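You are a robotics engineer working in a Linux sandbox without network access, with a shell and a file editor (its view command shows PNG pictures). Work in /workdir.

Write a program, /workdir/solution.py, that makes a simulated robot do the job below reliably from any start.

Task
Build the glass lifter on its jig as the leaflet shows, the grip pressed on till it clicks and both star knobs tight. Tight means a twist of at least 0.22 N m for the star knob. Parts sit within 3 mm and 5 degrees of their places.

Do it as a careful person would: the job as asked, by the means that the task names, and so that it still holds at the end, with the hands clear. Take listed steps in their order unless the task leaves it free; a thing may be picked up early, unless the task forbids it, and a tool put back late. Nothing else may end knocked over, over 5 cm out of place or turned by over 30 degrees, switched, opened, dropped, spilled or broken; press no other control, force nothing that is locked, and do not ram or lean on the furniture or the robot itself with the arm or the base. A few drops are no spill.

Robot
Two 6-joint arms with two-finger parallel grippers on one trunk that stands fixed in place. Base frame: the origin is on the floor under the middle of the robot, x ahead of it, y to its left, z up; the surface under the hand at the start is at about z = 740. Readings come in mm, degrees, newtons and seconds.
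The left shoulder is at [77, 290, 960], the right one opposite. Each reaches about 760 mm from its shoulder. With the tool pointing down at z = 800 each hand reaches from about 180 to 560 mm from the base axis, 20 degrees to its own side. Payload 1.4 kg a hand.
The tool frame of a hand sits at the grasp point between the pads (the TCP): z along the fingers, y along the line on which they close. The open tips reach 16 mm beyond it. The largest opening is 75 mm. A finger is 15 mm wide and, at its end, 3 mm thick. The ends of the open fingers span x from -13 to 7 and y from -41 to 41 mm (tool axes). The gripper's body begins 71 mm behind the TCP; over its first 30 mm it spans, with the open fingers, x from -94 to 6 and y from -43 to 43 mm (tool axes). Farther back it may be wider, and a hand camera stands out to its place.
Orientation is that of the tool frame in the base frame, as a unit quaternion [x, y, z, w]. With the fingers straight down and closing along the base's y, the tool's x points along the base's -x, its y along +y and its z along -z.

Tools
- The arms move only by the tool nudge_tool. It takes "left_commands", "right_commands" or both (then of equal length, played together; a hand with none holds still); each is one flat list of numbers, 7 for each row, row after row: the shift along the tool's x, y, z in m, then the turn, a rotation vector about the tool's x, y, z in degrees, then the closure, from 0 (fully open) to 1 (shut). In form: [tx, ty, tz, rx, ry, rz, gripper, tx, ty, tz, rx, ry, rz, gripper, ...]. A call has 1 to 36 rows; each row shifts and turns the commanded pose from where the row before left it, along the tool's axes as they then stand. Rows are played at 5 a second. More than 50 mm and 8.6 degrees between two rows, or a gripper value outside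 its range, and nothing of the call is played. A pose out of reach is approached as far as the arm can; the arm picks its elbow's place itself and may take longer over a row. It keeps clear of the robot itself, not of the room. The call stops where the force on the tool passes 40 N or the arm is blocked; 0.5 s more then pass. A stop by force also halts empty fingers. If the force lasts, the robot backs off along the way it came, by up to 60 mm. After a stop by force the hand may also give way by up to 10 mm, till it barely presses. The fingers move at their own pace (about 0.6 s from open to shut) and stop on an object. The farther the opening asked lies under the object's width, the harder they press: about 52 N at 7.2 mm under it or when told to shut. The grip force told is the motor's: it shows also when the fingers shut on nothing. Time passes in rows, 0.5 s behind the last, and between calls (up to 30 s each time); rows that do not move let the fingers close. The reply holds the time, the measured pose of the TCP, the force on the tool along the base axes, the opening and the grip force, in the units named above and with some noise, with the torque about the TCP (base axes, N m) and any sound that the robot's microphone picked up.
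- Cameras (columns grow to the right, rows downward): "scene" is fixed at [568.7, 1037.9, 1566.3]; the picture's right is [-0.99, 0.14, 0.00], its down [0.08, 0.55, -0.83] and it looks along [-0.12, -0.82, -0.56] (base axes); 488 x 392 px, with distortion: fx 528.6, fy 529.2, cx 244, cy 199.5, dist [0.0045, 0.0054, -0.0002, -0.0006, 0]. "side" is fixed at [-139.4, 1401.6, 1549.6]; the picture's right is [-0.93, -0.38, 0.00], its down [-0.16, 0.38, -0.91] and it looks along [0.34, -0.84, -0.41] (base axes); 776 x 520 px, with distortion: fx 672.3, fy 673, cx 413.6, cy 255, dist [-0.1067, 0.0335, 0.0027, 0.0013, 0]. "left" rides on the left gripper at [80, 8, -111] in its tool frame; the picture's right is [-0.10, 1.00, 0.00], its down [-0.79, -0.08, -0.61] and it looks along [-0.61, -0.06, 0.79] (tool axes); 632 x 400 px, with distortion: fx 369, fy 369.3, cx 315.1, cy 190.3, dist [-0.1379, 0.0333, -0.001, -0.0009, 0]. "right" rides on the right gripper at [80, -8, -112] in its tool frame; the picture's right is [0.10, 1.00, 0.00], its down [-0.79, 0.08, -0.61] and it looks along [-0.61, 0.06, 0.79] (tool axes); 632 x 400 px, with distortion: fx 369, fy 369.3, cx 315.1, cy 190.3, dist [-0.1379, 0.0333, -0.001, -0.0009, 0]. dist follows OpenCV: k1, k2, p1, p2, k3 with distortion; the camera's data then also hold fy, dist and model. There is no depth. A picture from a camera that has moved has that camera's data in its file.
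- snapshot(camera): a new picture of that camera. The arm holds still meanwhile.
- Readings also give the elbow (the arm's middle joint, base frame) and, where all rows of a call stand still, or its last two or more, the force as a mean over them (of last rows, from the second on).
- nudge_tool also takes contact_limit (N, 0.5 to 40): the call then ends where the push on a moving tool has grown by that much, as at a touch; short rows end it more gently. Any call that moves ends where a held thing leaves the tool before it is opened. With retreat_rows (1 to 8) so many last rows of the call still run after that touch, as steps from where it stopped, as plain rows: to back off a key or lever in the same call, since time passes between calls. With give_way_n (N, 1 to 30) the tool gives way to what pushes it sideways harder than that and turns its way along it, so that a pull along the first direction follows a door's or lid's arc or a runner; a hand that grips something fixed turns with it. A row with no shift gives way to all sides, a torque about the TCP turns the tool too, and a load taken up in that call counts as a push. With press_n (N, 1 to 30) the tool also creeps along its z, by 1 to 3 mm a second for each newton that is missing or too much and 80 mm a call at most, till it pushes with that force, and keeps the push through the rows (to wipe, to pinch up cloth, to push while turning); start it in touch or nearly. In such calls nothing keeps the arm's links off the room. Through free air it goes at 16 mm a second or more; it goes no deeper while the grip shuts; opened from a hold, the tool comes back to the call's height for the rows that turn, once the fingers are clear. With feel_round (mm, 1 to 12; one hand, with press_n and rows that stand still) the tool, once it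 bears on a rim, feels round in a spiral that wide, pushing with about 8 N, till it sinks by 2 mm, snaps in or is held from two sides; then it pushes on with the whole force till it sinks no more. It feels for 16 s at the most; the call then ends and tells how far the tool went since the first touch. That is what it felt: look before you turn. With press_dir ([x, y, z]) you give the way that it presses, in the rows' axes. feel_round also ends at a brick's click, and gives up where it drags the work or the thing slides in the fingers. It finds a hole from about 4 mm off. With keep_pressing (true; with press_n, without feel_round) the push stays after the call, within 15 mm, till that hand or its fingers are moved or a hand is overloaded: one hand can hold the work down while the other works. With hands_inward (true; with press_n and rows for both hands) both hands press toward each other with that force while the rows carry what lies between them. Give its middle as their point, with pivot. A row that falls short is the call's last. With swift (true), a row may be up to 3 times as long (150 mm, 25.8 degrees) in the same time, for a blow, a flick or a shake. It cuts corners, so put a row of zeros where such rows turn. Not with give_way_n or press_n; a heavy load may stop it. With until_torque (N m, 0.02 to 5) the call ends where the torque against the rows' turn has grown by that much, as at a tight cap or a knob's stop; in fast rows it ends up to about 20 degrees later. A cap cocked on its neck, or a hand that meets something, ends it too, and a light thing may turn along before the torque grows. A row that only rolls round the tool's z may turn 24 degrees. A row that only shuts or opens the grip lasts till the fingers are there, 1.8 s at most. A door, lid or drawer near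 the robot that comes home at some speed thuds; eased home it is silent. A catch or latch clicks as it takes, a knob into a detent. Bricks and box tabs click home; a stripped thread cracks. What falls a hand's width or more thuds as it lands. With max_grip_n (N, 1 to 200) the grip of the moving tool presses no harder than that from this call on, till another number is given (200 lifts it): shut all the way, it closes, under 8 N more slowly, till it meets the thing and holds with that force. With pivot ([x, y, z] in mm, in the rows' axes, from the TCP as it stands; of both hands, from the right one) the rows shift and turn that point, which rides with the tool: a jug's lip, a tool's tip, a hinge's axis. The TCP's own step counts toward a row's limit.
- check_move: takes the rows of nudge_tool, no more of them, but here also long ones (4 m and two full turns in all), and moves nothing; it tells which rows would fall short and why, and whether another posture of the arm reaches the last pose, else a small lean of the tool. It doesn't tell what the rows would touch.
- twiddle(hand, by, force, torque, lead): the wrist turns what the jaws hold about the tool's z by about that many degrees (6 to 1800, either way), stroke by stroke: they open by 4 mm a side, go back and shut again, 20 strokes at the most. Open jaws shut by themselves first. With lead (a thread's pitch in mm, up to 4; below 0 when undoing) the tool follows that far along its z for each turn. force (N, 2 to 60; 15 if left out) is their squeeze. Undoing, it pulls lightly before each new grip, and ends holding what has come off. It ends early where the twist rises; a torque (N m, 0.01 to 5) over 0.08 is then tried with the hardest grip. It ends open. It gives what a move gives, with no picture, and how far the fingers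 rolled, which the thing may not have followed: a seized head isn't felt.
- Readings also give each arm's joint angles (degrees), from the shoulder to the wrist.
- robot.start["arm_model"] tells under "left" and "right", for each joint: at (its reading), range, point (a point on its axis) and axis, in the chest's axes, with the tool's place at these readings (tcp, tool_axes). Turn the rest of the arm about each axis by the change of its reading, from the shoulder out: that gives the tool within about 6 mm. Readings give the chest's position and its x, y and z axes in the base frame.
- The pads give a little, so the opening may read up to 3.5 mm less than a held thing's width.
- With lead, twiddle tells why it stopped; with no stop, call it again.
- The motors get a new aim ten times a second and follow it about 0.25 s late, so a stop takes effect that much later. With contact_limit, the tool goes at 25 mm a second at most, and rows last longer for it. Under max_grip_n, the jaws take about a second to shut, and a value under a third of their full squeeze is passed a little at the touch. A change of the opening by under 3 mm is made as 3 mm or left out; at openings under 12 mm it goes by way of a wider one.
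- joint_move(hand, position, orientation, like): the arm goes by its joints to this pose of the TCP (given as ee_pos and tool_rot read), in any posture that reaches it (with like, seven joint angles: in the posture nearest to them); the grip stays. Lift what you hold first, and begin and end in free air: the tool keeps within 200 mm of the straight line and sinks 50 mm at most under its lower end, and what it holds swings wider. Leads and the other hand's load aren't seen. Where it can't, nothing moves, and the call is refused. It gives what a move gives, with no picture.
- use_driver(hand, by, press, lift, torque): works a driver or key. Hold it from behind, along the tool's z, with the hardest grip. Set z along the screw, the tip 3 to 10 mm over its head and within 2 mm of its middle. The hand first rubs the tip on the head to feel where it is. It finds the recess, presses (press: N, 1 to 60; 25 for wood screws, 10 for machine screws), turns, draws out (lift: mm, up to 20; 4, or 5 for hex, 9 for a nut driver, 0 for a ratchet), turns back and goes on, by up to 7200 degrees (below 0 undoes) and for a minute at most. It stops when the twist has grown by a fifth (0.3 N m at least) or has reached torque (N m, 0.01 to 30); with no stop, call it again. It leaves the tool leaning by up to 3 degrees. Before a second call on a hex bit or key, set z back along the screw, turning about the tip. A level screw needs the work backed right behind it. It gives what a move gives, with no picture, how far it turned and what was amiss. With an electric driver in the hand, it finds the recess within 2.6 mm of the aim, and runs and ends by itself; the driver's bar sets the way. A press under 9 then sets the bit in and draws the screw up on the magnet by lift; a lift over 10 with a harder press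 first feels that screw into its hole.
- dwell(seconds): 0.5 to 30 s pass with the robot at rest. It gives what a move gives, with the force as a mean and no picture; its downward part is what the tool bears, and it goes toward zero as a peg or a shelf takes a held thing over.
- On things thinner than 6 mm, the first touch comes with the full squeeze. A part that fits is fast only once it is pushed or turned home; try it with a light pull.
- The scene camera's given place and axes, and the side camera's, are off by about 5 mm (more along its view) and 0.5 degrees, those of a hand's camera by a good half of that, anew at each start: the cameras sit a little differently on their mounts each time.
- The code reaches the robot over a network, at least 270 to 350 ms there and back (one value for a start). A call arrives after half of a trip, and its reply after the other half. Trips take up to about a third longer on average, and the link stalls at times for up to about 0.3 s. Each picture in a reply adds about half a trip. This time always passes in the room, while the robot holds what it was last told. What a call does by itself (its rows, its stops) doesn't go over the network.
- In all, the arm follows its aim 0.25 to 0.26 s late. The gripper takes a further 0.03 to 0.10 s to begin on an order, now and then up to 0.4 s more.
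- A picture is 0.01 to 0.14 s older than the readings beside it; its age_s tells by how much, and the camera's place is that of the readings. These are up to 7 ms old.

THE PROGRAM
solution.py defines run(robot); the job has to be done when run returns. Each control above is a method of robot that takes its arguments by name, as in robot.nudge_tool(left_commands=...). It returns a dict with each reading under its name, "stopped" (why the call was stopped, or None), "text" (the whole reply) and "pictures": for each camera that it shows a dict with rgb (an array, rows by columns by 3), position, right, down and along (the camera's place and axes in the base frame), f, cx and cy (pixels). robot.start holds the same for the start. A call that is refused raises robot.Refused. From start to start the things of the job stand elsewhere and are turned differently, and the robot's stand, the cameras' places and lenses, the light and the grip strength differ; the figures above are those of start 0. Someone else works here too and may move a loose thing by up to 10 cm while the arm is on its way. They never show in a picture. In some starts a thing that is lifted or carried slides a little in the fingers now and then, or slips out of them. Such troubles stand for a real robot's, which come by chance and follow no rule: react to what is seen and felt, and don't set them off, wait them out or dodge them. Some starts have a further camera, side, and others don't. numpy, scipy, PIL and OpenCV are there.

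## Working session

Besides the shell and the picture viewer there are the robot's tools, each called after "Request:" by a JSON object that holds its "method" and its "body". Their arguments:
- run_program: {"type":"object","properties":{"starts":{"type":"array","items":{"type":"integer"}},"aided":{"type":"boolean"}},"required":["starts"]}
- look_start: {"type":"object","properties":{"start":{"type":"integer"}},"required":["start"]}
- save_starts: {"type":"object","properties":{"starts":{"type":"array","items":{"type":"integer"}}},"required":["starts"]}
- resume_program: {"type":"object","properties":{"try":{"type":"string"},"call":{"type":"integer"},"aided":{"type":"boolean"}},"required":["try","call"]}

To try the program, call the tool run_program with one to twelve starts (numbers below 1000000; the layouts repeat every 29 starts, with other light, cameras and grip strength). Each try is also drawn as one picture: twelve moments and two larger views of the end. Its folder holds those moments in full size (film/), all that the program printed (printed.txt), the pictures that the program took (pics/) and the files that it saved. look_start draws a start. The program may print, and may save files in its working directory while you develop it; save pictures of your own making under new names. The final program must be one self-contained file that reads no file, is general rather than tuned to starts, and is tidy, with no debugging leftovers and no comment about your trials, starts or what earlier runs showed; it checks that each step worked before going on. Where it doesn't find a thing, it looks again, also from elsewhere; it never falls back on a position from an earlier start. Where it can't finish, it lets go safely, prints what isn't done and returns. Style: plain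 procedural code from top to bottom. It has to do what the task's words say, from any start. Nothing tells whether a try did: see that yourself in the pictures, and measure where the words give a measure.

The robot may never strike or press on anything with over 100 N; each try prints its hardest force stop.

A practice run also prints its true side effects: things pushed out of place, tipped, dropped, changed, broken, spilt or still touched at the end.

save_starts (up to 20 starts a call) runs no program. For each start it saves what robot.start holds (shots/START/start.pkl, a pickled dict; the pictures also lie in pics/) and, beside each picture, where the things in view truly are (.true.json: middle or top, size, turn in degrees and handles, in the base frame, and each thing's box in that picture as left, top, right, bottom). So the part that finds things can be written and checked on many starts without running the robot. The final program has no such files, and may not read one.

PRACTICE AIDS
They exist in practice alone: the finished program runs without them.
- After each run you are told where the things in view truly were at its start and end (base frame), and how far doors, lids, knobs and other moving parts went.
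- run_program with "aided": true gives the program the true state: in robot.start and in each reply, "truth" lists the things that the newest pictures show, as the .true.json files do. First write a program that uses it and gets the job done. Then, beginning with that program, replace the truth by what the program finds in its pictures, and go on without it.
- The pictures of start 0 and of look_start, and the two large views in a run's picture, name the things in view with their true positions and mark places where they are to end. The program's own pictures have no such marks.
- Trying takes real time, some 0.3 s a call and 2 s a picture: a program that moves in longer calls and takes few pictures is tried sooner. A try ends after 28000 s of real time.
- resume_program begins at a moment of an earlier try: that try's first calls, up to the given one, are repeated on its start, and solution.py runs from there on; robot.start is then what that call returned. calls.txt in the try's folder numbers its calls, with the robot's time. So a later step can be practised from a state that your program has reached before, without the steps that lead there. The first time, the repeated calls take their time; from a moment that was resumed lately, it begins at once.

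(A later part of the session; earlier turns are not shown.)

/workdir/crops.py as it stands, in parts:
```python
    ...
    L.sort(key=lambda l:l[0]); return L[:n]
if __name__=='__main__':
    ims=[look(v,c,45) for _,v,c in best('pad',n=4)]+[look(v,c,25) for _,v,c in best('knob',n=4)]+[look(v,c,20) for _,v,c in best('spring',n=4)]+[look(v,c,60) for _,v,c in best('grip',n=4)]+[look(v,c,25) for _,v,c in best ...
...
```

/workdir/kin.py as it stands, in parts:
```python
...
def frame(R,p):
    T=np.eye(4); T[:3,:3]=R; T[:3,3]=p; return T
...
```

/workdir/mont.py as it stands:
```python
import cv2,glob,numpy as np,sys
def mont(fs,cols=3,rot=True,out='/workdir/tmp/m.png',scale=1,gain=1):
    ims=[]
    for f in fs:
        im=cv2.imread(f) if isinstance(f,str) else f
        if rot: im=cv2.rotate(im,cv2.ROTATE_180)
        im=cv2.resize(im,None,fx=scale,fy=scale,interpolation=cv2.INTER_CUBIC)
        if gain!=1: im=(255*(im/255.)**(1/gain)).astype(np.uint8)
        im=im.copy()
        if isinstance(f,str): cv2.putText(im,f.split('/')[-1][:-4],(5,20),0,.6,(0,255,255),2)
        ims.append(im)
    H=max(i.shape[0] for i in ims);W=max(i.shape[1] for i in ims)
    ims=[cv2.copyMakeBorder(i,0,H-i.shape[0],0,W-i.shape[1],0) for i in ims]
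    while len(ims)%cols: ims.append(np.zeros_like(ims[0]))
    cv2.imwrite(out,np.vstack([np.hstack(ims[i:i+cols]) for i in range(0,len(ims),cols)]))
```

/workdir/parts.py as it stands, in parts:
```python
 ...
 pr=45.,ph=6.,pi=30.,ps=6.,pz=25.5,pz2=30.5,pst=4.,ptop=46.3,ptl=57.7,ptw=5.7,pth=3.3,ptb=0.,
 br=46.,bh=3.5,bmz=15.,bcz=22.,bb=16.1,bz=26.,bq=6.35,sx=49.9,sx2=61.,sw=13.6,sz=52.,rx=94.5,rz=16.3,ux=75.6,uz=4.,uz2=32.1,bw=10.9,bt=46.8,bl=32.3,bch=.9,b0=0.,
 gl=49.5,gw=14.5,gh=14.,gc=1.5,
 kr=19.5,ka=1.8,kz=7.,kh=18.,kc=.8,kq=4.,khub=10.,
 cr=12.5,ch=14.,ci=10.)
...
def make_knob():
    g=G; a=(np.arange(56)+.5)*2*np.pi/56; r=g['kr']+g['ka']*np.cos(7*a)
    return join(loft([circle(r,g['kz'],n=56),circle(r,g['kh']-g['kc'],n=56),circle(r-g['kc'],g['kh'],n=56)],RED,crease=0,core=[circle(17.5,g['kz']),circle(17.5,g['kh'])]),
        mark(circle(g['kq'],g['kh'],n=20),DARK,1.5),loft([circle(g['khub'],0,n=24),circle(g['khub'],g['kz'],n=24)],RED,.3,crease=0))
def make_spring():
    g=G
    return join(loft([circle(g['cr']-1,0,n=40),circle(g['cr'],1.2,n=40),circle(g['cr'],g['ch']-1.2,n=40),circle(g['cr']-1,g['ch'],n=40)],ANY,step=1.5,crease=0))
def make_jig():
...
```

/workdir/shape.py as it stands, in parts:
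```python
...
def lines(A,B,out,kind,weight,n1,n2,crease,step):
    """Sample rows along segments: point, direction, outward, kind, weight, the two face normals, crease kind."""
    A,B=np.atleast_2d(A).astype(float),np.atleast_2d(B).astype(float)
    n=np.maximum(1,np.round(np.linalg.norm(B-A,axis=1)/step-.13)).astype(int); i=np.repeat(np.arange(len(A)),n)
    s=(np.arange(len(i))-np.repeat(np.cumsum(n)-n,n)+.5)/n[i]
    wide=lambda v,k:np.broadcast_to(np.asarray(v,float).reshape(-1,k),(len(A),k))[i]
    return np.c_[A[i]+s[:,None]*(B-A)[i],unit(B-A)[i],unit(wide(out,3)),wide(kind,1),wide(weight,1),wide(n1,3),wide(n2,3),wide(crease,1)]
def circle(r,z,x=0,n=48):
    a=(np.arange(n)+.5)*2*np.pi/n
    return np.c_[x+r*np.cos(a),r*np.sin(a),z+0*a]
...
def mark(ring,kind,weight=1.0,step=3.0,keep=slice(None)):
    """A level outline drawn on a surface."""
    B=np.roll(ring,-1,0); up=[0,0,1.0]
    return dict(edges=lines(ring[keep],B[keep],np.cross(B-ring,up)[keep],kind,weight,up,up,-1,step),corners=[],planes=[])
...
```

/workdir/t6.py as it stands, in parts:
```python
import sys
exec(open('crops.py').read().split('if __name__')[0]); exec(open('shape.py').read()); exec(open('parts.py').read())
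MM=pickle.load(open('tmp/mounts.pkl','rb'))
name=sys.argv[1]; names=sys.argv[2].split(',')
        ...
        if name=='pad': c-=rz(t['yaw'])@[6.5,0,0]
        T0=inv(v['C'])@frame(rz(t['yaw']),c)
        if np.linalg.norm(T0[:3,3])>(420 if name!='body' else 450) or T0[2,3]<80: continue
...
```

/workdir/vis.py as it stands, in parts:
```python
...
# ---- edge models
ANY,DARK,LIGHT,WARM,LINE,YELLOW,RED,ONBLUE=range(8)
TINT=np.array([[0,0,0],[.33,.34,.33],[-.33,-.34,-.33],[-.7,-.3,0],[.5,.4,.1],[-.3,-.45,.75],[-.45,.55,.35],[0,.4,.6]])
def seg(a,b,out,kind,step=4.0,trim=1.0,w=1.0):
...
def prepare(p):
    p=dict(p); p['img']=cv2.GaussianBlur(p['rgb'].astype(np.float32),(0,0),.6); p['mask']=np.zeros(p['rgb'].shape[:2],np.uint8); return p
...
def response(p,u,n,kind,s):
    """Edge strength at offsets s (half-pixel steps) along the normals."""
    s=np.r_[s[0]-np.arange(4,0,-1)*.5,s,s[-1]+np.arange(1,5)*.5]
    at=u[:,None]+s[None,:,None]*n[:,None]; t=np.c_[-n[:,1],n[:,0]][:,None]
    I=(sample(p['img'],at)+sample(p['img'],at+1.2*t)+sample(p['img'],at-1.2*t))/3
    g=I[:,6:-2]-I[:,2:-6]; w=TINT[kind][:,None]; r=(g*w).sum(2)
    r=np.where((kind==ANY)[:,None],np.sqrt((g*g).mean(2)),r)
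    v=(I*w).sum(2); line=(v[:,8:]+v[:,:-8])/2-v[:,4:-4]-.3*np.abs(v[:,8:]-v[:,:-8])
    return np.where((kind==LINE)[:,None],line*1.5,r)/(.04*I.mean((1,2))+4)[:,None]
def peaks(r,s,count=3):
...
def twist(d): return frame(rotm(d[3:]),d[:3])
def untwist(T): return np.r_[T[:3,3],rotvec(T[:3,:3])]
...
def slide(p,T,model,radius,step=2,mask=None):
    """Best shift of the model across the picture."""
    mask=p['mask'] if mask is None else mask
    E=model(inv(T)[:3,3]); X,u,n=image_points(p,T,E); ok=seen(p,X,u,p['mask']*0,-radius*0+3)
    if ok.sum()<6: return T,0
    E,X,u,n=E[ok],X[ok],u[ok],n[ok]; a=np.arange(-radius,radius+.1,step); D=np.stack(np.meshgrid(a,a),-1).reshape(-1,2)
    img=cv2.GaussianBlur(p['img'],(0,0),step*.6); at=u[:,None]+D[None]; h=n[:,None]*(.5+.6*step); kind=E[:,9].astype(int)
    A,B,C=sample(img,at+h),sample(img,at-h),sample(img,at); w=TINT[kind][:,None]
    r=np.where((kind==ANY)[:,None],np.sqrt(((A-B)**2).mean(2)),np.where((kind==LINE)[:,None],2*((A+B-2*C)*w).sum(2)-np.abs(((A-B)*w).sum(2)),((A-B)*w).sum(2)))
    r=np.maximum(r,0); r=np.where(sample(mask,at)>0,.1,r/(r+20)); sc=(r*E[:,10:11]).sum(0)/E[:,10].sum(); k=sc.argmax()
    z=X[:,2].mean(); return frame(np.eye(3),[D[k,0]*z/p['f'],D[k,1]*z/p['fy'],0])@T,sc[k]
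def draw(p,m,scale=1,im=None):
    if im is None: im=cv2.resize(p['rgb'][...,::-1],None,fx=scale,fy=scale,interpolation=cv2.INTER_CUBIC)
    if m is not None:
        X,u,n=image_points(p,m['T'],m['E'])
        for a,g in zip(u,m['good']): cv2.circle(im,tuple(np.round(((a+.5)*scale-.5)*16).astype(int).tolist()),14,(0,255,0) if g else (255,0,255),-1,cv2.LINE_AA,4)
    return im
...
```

View /workdir/tmp/m.png

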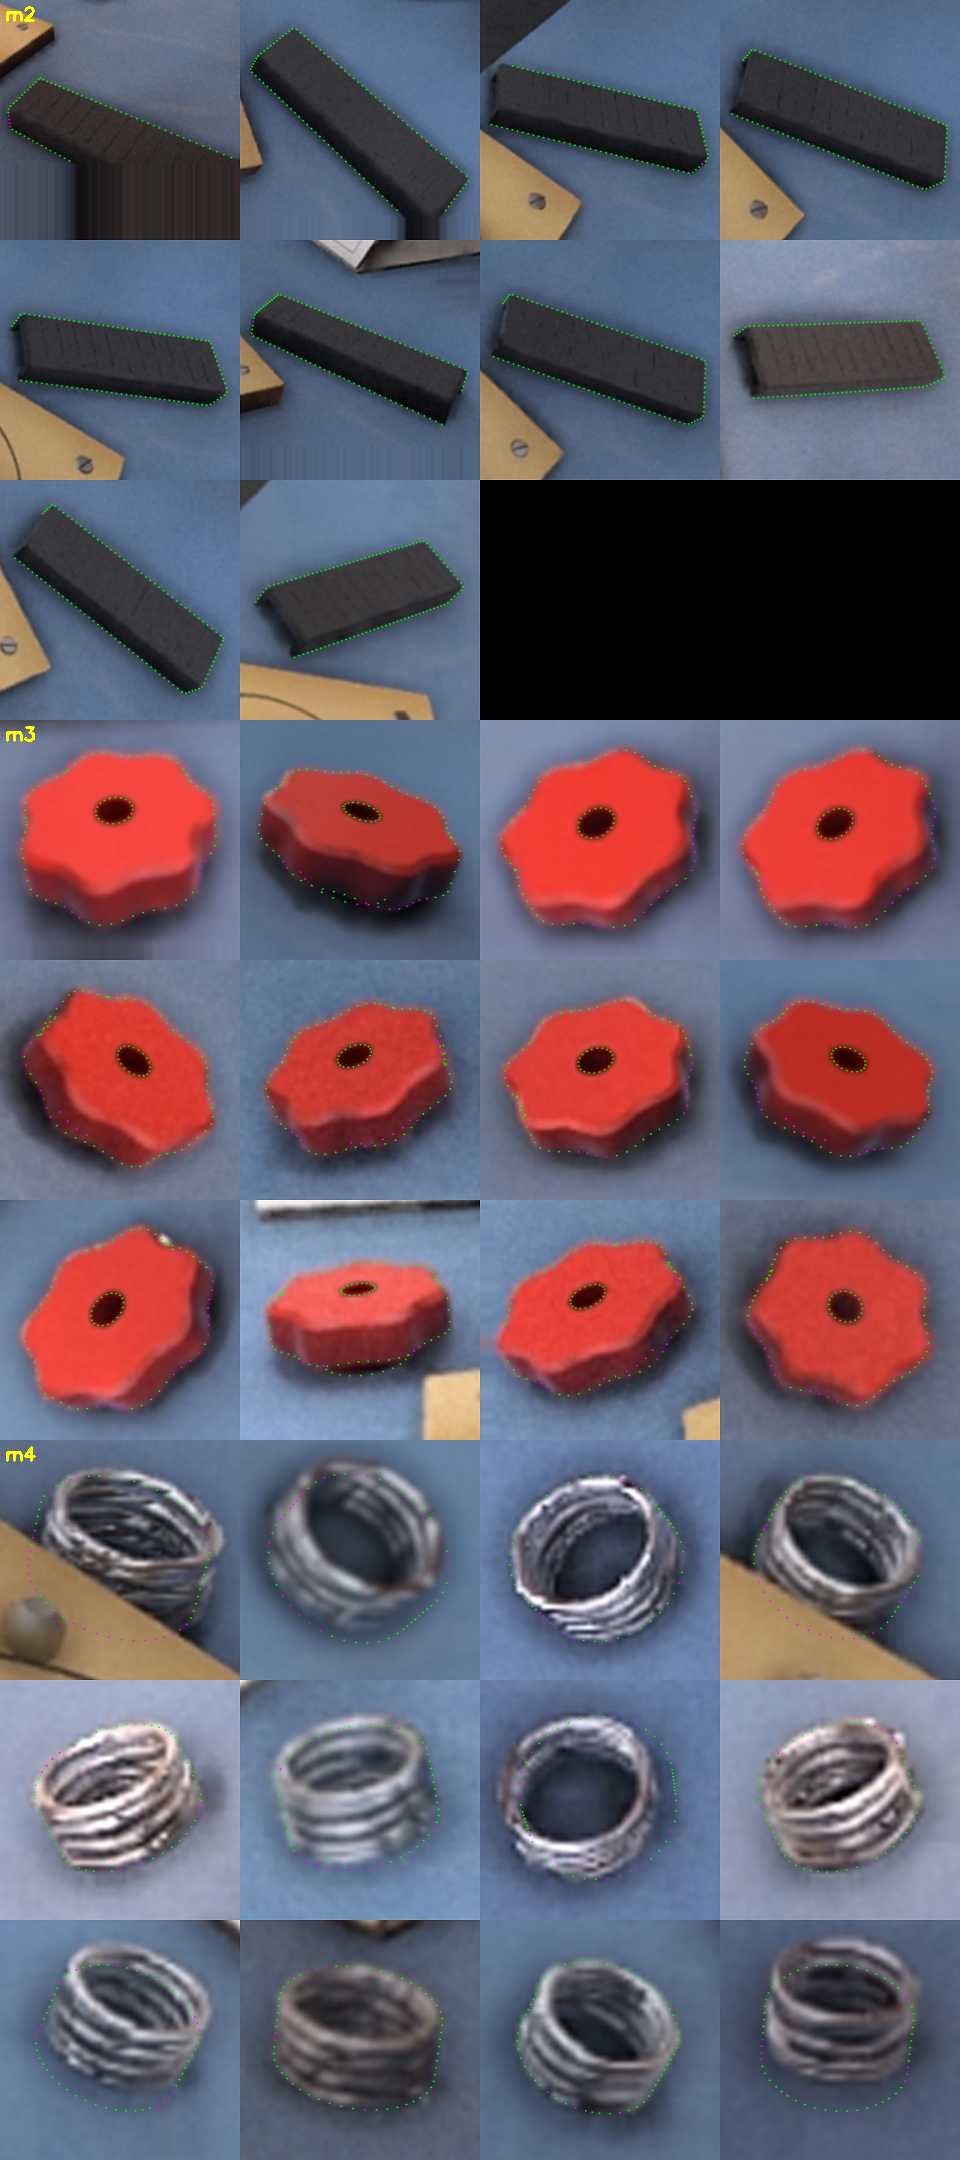

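```bash
cd /workdir; python - <<'EOF'
s=open('parts.py').read()
s=s.replace("br=46.,bh=3.5,bmz=15.,bcz=22.,bb=16.1,bz=26.,bq=6.35,sx=49.9,sx2=61.,sw=13.6,sz=52.,rx=94.5,rz=16.3,ux=75.6,uz=4.,uz2=32.1,bw=10.9,bt=46.8,bl=32.3,bch=.9,b0=0.,","br=46.,bh=4.,bmz=15.9,bcz=22.,bb=16.1,bz=26.,bq=6.33,sx=49.9,sx2=61.1,sw=13.5,sz=52.,rx=94.6,rz=16.4,ux=75.6,uz=4.2,uz2=32.2,bw=10.85,bt=46.8,bl=32.5,bch=.9,b0=0.,")
s=s.replace("gl=49.5,gw=14.5,gh=14.,gc=1.5","gl=49.,gw=14.5,gh=13.7,gc=1.2").replace("kr=19.5,ka=1.8,kz=7.,","kr=19.6,ka=1.4,ka2=0.,kz=7.,").replace("g['ka']*np.cos(7*a)","g['ka']*np.cos(7*a)+g['ka2']*np.cos(14*a)")
s=s.replace("circle(g['cr']-1,g['ch'],n=40)],ANY,step=1.5,crease=0))","circle(g['cr']-1,g['ch'],n=40)],GREY,step=1.5,crease=0),mark(circle(g['ci'],g['ch'],n=40),SHINE,.7))").replace("ci=10.","ci=11.2")
open('parts.py','w').write(s)
s=open('vis.py').read()
s=s.replace("ANY,DARK,LIGHT,WARM,LINE,YELLOW,RED,ONBLUE=range(8)","ANY,DARK,SHINE,WARM,LINE,YELLOW,RED,GREY=range(8)").replace("[0,.4,.6]])","[-1.3,.1,1.0]])")
s=s.replace("return np.where((kind==LINE)[:,None],line*1.5,r)","return np.where(np.isin(kind,(LINE,SHINE))[:,None],line*1.5,r)").replace("np.where((kind==LINE)[:,None],2*((A+B","np.where(np.isin(kind,(LINE,SHINE))[:,None],2*((A+B")
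open('vis.py','w').write(s)
s=open('t6.py').read()
s=s.replace("T0=inv(v['C'])@frame(rz(t['yaw']),c)","T0=inv(v['C'])@frame(rz(t['yaw']+(25.7 if name=='knob' else 0)),c)")
open('t6.py','w').write(s)
EOF
python t6.py knob kr,ka,ka2,kz,kh,kc,kq 6; cp tmp/m.png tmp/m3.png; wait; python t6.py spring cr,ch,ci 6; cp tmp/m.png tmp/m4.png; python -c "
from mont import mont
mont(['tmp/m3.png','tmp/m4.png'],1,False,scale=.6)"
```

```text
71 3.5588884353637695 [0.66 0.76 0.82 0.84 0.91]
{'kr': 19.67, 'ka': 1.1, 'ka2': 0.07, 'kz': 7.29, 'kh': 18.14, 'kc': 1.43, 'kq': 3.91} [0.77 0.82 0.86 0.89 0.95]
12 [ 616. -234.  740.] 12 [ -5.9  -11.07   0.  ] -11.6 spread [0.11 0.14 0.12 0.   0.01 0.09]
0 [606. 180. 740.] 12 [  5.28 -10.    -0.  ] -12.33 spread [0.1  0.17 0.14 0.01 0.01 0.14]
15 [ 371. -389.  740.] 7 [-6.37 -2.84  0.  ] -12.09 spread [0.16 0.05 0.11 0.   0.01 0.24]
10 [456. 171. 740.] 15 [ 4.16 -5.8   0.  ] -12.57 spread [0.24 0.11 0.17 0.01 0.   0.09]
5 [473. 188. 740.] 1 [11.1  -6.98  0.  ] -12.27 spread [0.   0.   0.07 0.   0.01 0.  ]
1 [531. 153. 740.] 14 [-0.08  3.09  0.  ] -11.6 spread [0.17 0.11 0.08 0.01 0.01 0.08]
5 [ 578. -356.  740.] 10 [ 0.29 -7.24 -0.  ] -12.4 spread [0.15 0.08 0.13 0.   0.   0.11]
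{'kr': 19.66, 'ka': 1.1, 'ka2': 0.08, 'kz': 7.45, 'kh': 18.25, 'kc': 1.45, 'kq': 3.91} [0.78 0.83 0.85 0.9  0.94]
156 5.430191278457642 [0.54 0.69 0.76 0.83 0.92]
{'cr': 12.44, 'ch': 13.61, 'ci': 11.25} [0.55 0.71 0.8  0.86 0.95]
12 [ 402. -357.  740.] 5 [-7.16 -7.79  0.  ] 0.0 spread [0.07 0.29 0.22 0.01 0.01 0.  ]
5 [ 480. -370.  740.] 9 [ 0.51 -5.14 -0.  ] -0.0 spread [0.08 0.2  0.08 0.02 0.   0.  ]
0 [ 581. -114.  740.] 35 [ 1.58 -9.3  -0.  ] 0.0 spread [0.19 0.09 0.13 0.01 0.01 0.  ]
12 [429. 193. 740.] 8 [ 1.48 -8.5   0.  ] -0.0 spread [0.19 0.06 0.1  0.02 0.01 0.  ]
0 [663. -29. 740.] 18 [  3.4  -11.47  -0.  ] 0.0 spread [0.13 0.21 0.14 0.01 0.01 0.  ]
15 [568. -50. 740.] 31 [-3.51 -4.53  0.  ] 0.0 spread [0.3  0.15 0.12 0.01 0.01 0.  ]
10 [566.  73. 740.] 25 [ 4.19 -5.68 -0.  ] 0.0 spread [0.24 0.15 0.11 0.01 0.01 0.  ]
1 [212. 264. 740.] 2 [-1.48  0.73 -0.  ] -0.0 spread [0.04 0.08 0.1  0.01 0.02 0.  ]
10 [ 337. -282.  740.] 10 [ 1.67 -4.07 -0.  ] -0.0 spread [0.18 0.09 0.07 0.01 0.01 0.  ]
15 [ 584. -314.  740.] 13 [-6.22 -4.55  0.  ] 0.0 spread [0.25 0.2  0.22 0.02 0.01 0.  ]
{'cr': 12.44, 'ch': 13.45, 'ci': 11.29} [0.56 0.72 0.81 0.89 0.95]
```

View /workdir/tmp/m.png

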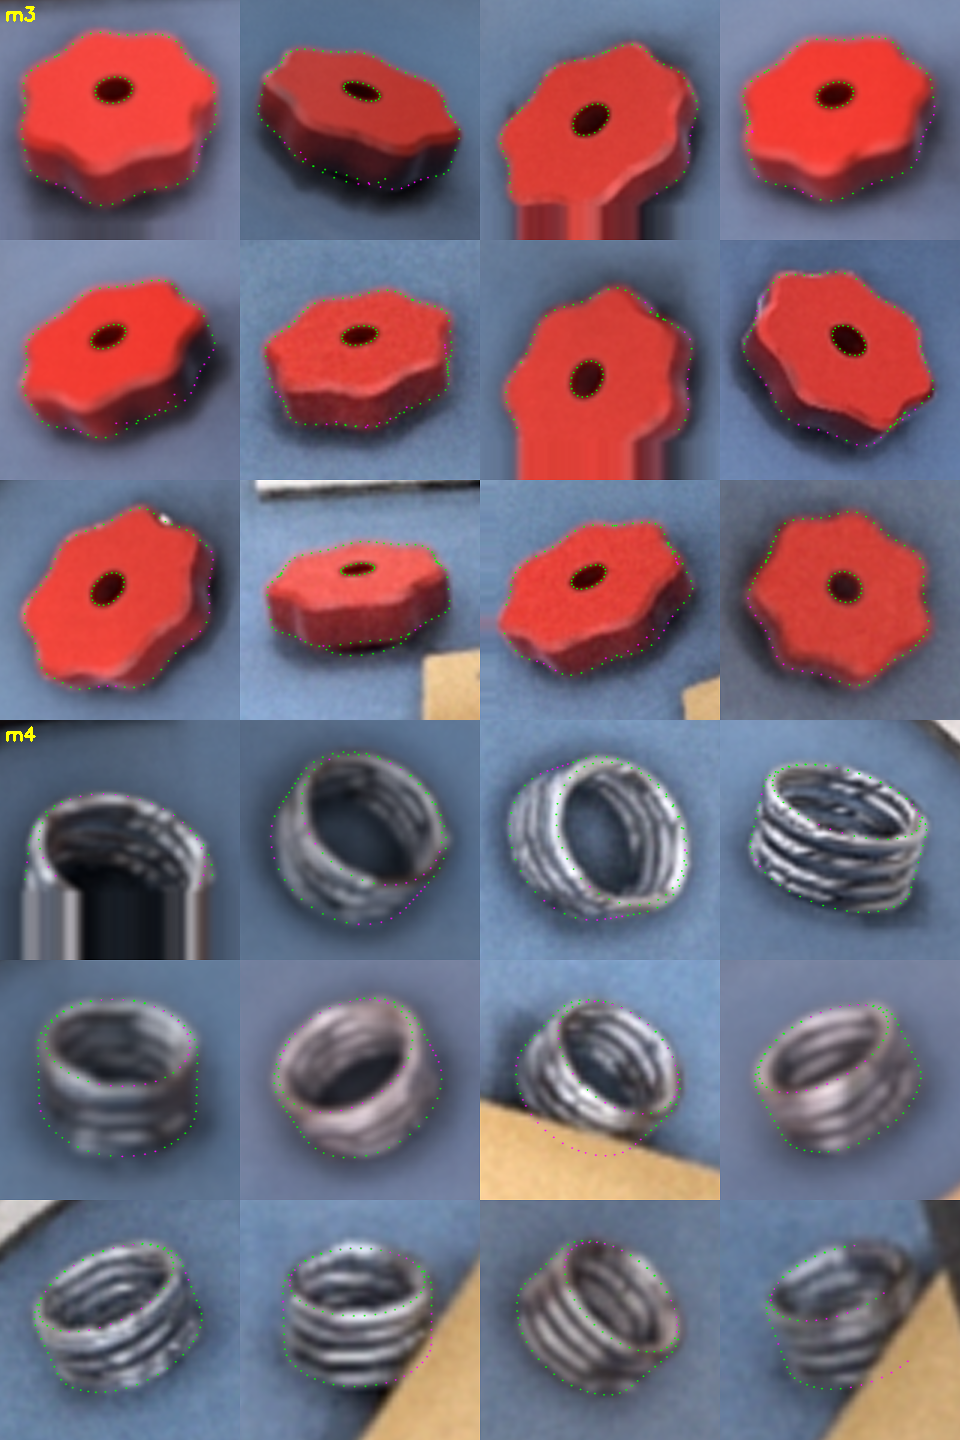

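```bash
cd /workdir; sed -i 's/kr=19.6,ka=1.4,ka2=0.,kz=7.,kh=18.,kc=.8,kq=4./kr=19.7,ka=1.15,ka2=0.,kz=7.3,kh=18.,kc=1.3,kq=3.9/; s/cr=12.5,ch=14.,ci=11.2/cr=12.45,ch=13.6,ci=11.25/; s/jh=11\./jh=11.5/' parts.py
cat > t7.py <<'EOF'
exec(open('crops.py').read().split('if __name__')[0]); exec(open('shape.py').read()); exec(open('parts.py').read())
MM=pickle.load(open('tmp/mounts.pkl','rb'))
F=dict(x0=7.,x1=7.5,x2=7.,y0=1.8,y1=6.3,z1=-13.5,y2=23.,z2=-51.,e0=-13.,e1=-45.,ez1=-38.,ez0=14.,tz=16.,rx=7.,rz=-62.,ry=-35.,lz=-70.,y3=23.3,ex=-7.)
def fingers(h,width):
    g=F; s=SIDE[h]; w=width/2; E=[]
    def add(a,b,out,step=2.5,wt=1): E.append(lines(a,b,out,DARK,wt,[0,0,1],[0,0,1],-1,step))
    for f in(1,-1):
        P=lambda x,y,z:np.array([x,f*(w+y),z])
        A,B,C=P(g['x0'],g['y0'],g['tz']),P(g['x1'],g['y1'],g['z1']),P(g['x2'],g['y2'],g['z2'])
        add(A+.06*(B-A),B-.06*(B-A),[0,f,0]); add(B+.06*(C-B),C-.1*(C-B),[0,f,0])
        if w>20:
            add(P(g['e0'],0,8),P(g['e1'],0,-32),[0,-f,0]); add(P(5,0,g['tz']),P(-3,0,g['tz']),[0,-f,0],1.5)
    if w>20:
        add([g['rx'],s*(w-6),g['rz']],[g['rx'],s*(w-28),g['rz']],[0,0,1]); add([g['rx'],s*(w+g['ry']),-65],[g['rx'],s*(w+g['ry']),-70],[0,-s,0],1)
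        add([-2,-s*2,g['lz']],[-2,-s*18,g['lz']],[0,0,1])
    return np.vstack(E)
obs=[]
for key in MM:
    for w in(75,0):
        for v in [v for v in V if (v['st'],v['h'])==key and abs(v['w']-w)<3][:4]: obs.append([prepare(v['p']),key,w])
names=['x1','x2','y0','y1','y2','z1','e0','e1','rx','rz','ry','lz','tz','x0']
Tm={k:inv(MM[k]) for k in MM}
for it in range(12):
    keys=list(MM); N=len(names); A=np.eye(N+6*len(keys))*1e-9; b=np.zeros(len(A)); A[:N,:N]+=np.eye(N)*1; ms=[]
    for i,k in enumerate(keys):
        d=untwist(inv(MM[k])@inv(Tm[k])); Jc=np.array([untwist(inv(MM[k])@inv(Tm[k]@twist(e*1e-3)))-d for e in np.eye(6)]).T/1e-3; W=np.diag(1/np.array([.7,.7,.7,.15,.15,.15])**2)
        sl=slice(N+6*i,N+6*i+6); A[sl,sl]+=Jc.T@W@Jc; b[sl]-=Jc.T@W@d
    for p,k,w in obs:
        E=fingers(k[1],w); E[:,17]=np.arange(len(E)); m=fit(p,Tm[k],lambda eye:E,[1e-3]*6,None,(10 if it<4 else 4 if it<7 else 2.5,)); ms.append(m)
        D=[]
        for n in names: F[n]+=1e-4; D.append((fingers(k[1],w)[:,:3]-E[:,:3])/1e-4); F[n]-=1e-4
        J=np.zeros((len(m['e']),len(A))); J[:,:N]=(np.array(D)[:,m['E'][:,17].astype(int)]*m['J'][None,:,:3]).sum(2).T; i=keys.index(k); J[:,N+6*i:N+6*i+6]=m['J']
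        A+=(J*m['w'][:,None]).T@J; b+=J.T@(m['w']*m['e'])
    d=np.linalg.solve(A,b)
    for n,x in zip(names,d): F[n]+=x
    for i,k in enumerate(keys): Tm[k]=Tm[k]@twist(d[N+6*i:N+6*i+6])
    if it%3==2: print({n:round(float(F[n]),2) for n in names},np.percentile([m['score'] for m in ms],[5,50,95]),np.median([m['e'][m['good']].std() for m in ms]))
for k in keys: print(k,untwist(inv(MM[k])@inv(Tm[k])),untwist(inv(MOUNT[k[1]])@inv(Tm[k])))
pickle.dump({k:inv(Tm[k]) for k in keys},open('tmp/mounts2.pkl','wb'))
mont([draw(o[0],m,1.5)[150:] for o,m in list(zip(obs,ms))[::12]],2)
EOF
python t7.py
```

```text
{'x1': 7.76, 'x2': 8.19, 'y0': 1.03, 'y1': 6.37, 'y2': 21.51, 'z1': -14.25, 'e0': -13.6, 'e1': -39.4, 'rx': 2.41, 'rz': -60.25, 'ry': -35.63, 'lz': -69.34, 'tz': 15.89, 'x0': 7.38} [0.81 0.92 1.  ] 0.2586452209948319
{'x1': 7.75, 'x2': 8.14, 'y0': 1.08, 'y1': 6.34, 'y2': 21.54, 'z1': -14.2, 'e0': -13.68, 'e1': -39.45, 'rx': 5.51, 'rz': -62.61, 'ry': -35.44, 'lz': -69.21, 'tz': 15.86, 'x0': 7.33} [0.9  0.97 1.  ] 0.2482126316633403
{'x1': 7.76, 'x2': 8.14, 'y0': 1.1, 'y1': 6.33, 'y2': 21.53, 'z1': -14.2, 'e0': -13.65, 'e1': -39.46, 'rx': 6.06, 'rz': -62.98, 'ry': -35.41, 'lz': -69.22, 'tz': 15.81, 'x0': 7.33} [0.9  0.97 1.  ] 0.2456489658871211
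{'x1': 7.76, 'x2': 8.14, 'y0': 1.1, 'y1': 6.33, 'y2': 21.53, 'z1': -14.2, 'e0': -13.65, 'e1': -39.46, 'rx': 6.14, 'rz': -63.03, 'ry': -35.4, 'lz': -69.23, 'tz': 15.8, 'x0': 7.33} [0.9  0.97 1.  ] 0.24289507628881857
(1, 'left') [-0.52  0.43  0.7  -0.08  0.11 -0.07] [-0.85 -0.81  2.15  0.1   0.15 -0.02]
(1, 'right') [ 1.09  0.11  1.27  0.05 -0.08  0.3 ] [ 2.72 -2.68  1.96 -0.24  0.03  0.07]
(5, 'left') [-0.96  0.88 -0.62 -0.02  0.17  0.03] [ 0.56  1.45 -2.29 -0.15  0.54  0.29]
(5, 'right') [ 0.24 -0.77  0.73  0.09 -0.01 -0.06] [ 0.   -2.12  1.43  0.25  0.12 -0.02]
(10, 'left') [-0.79  0.39 -0.29 -0.03 -0.03  0.1 ] [-2.37 -0.85  3.14 -0.13 -0.03  0.15]
(10, 'right') [ 1.04 -0.47  0.2   0.07 -0.16  0.28] [ 1.11 -2.81 -1.69 -0.32 -0.09 -0.04]
(12, 'left') [-0.22  1.   -0.77 -0.14  0.21 -0.05] [ 2.27  1.91  0.92 -0.33  0.07 -0.18]
(12, 'right') [-1.03  0.28  0.55 -0.02  0.06  0.02] [ 1.06 -2.35  5.55 -0.11  0.06 -0.41]
(15, 'left') [-0.85 -0.3  -1.53 -0.13 -0.01 -0.3 ] [-5.59 -1.56 -0.65 -0.34  0.04  0.26]
(15, 'right') [-1.19  0.35 -0.66  0.06  0.08 -0.21] [-1.72 -0.74  2.98 -0.11  0.04 -0.27]
(0, 'left') [-0.09 -1.08  0.99  0.04  0.04  0.06] [ 1.07 -5.19  4.76 -0.28  0.34  0.06]
(0, 'right') [ 0.37  0.44  0.41  0.07 -0.1   0.05] [-1.36  2.65 -2.43 -0.35 -0.03  0.1 ]
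```

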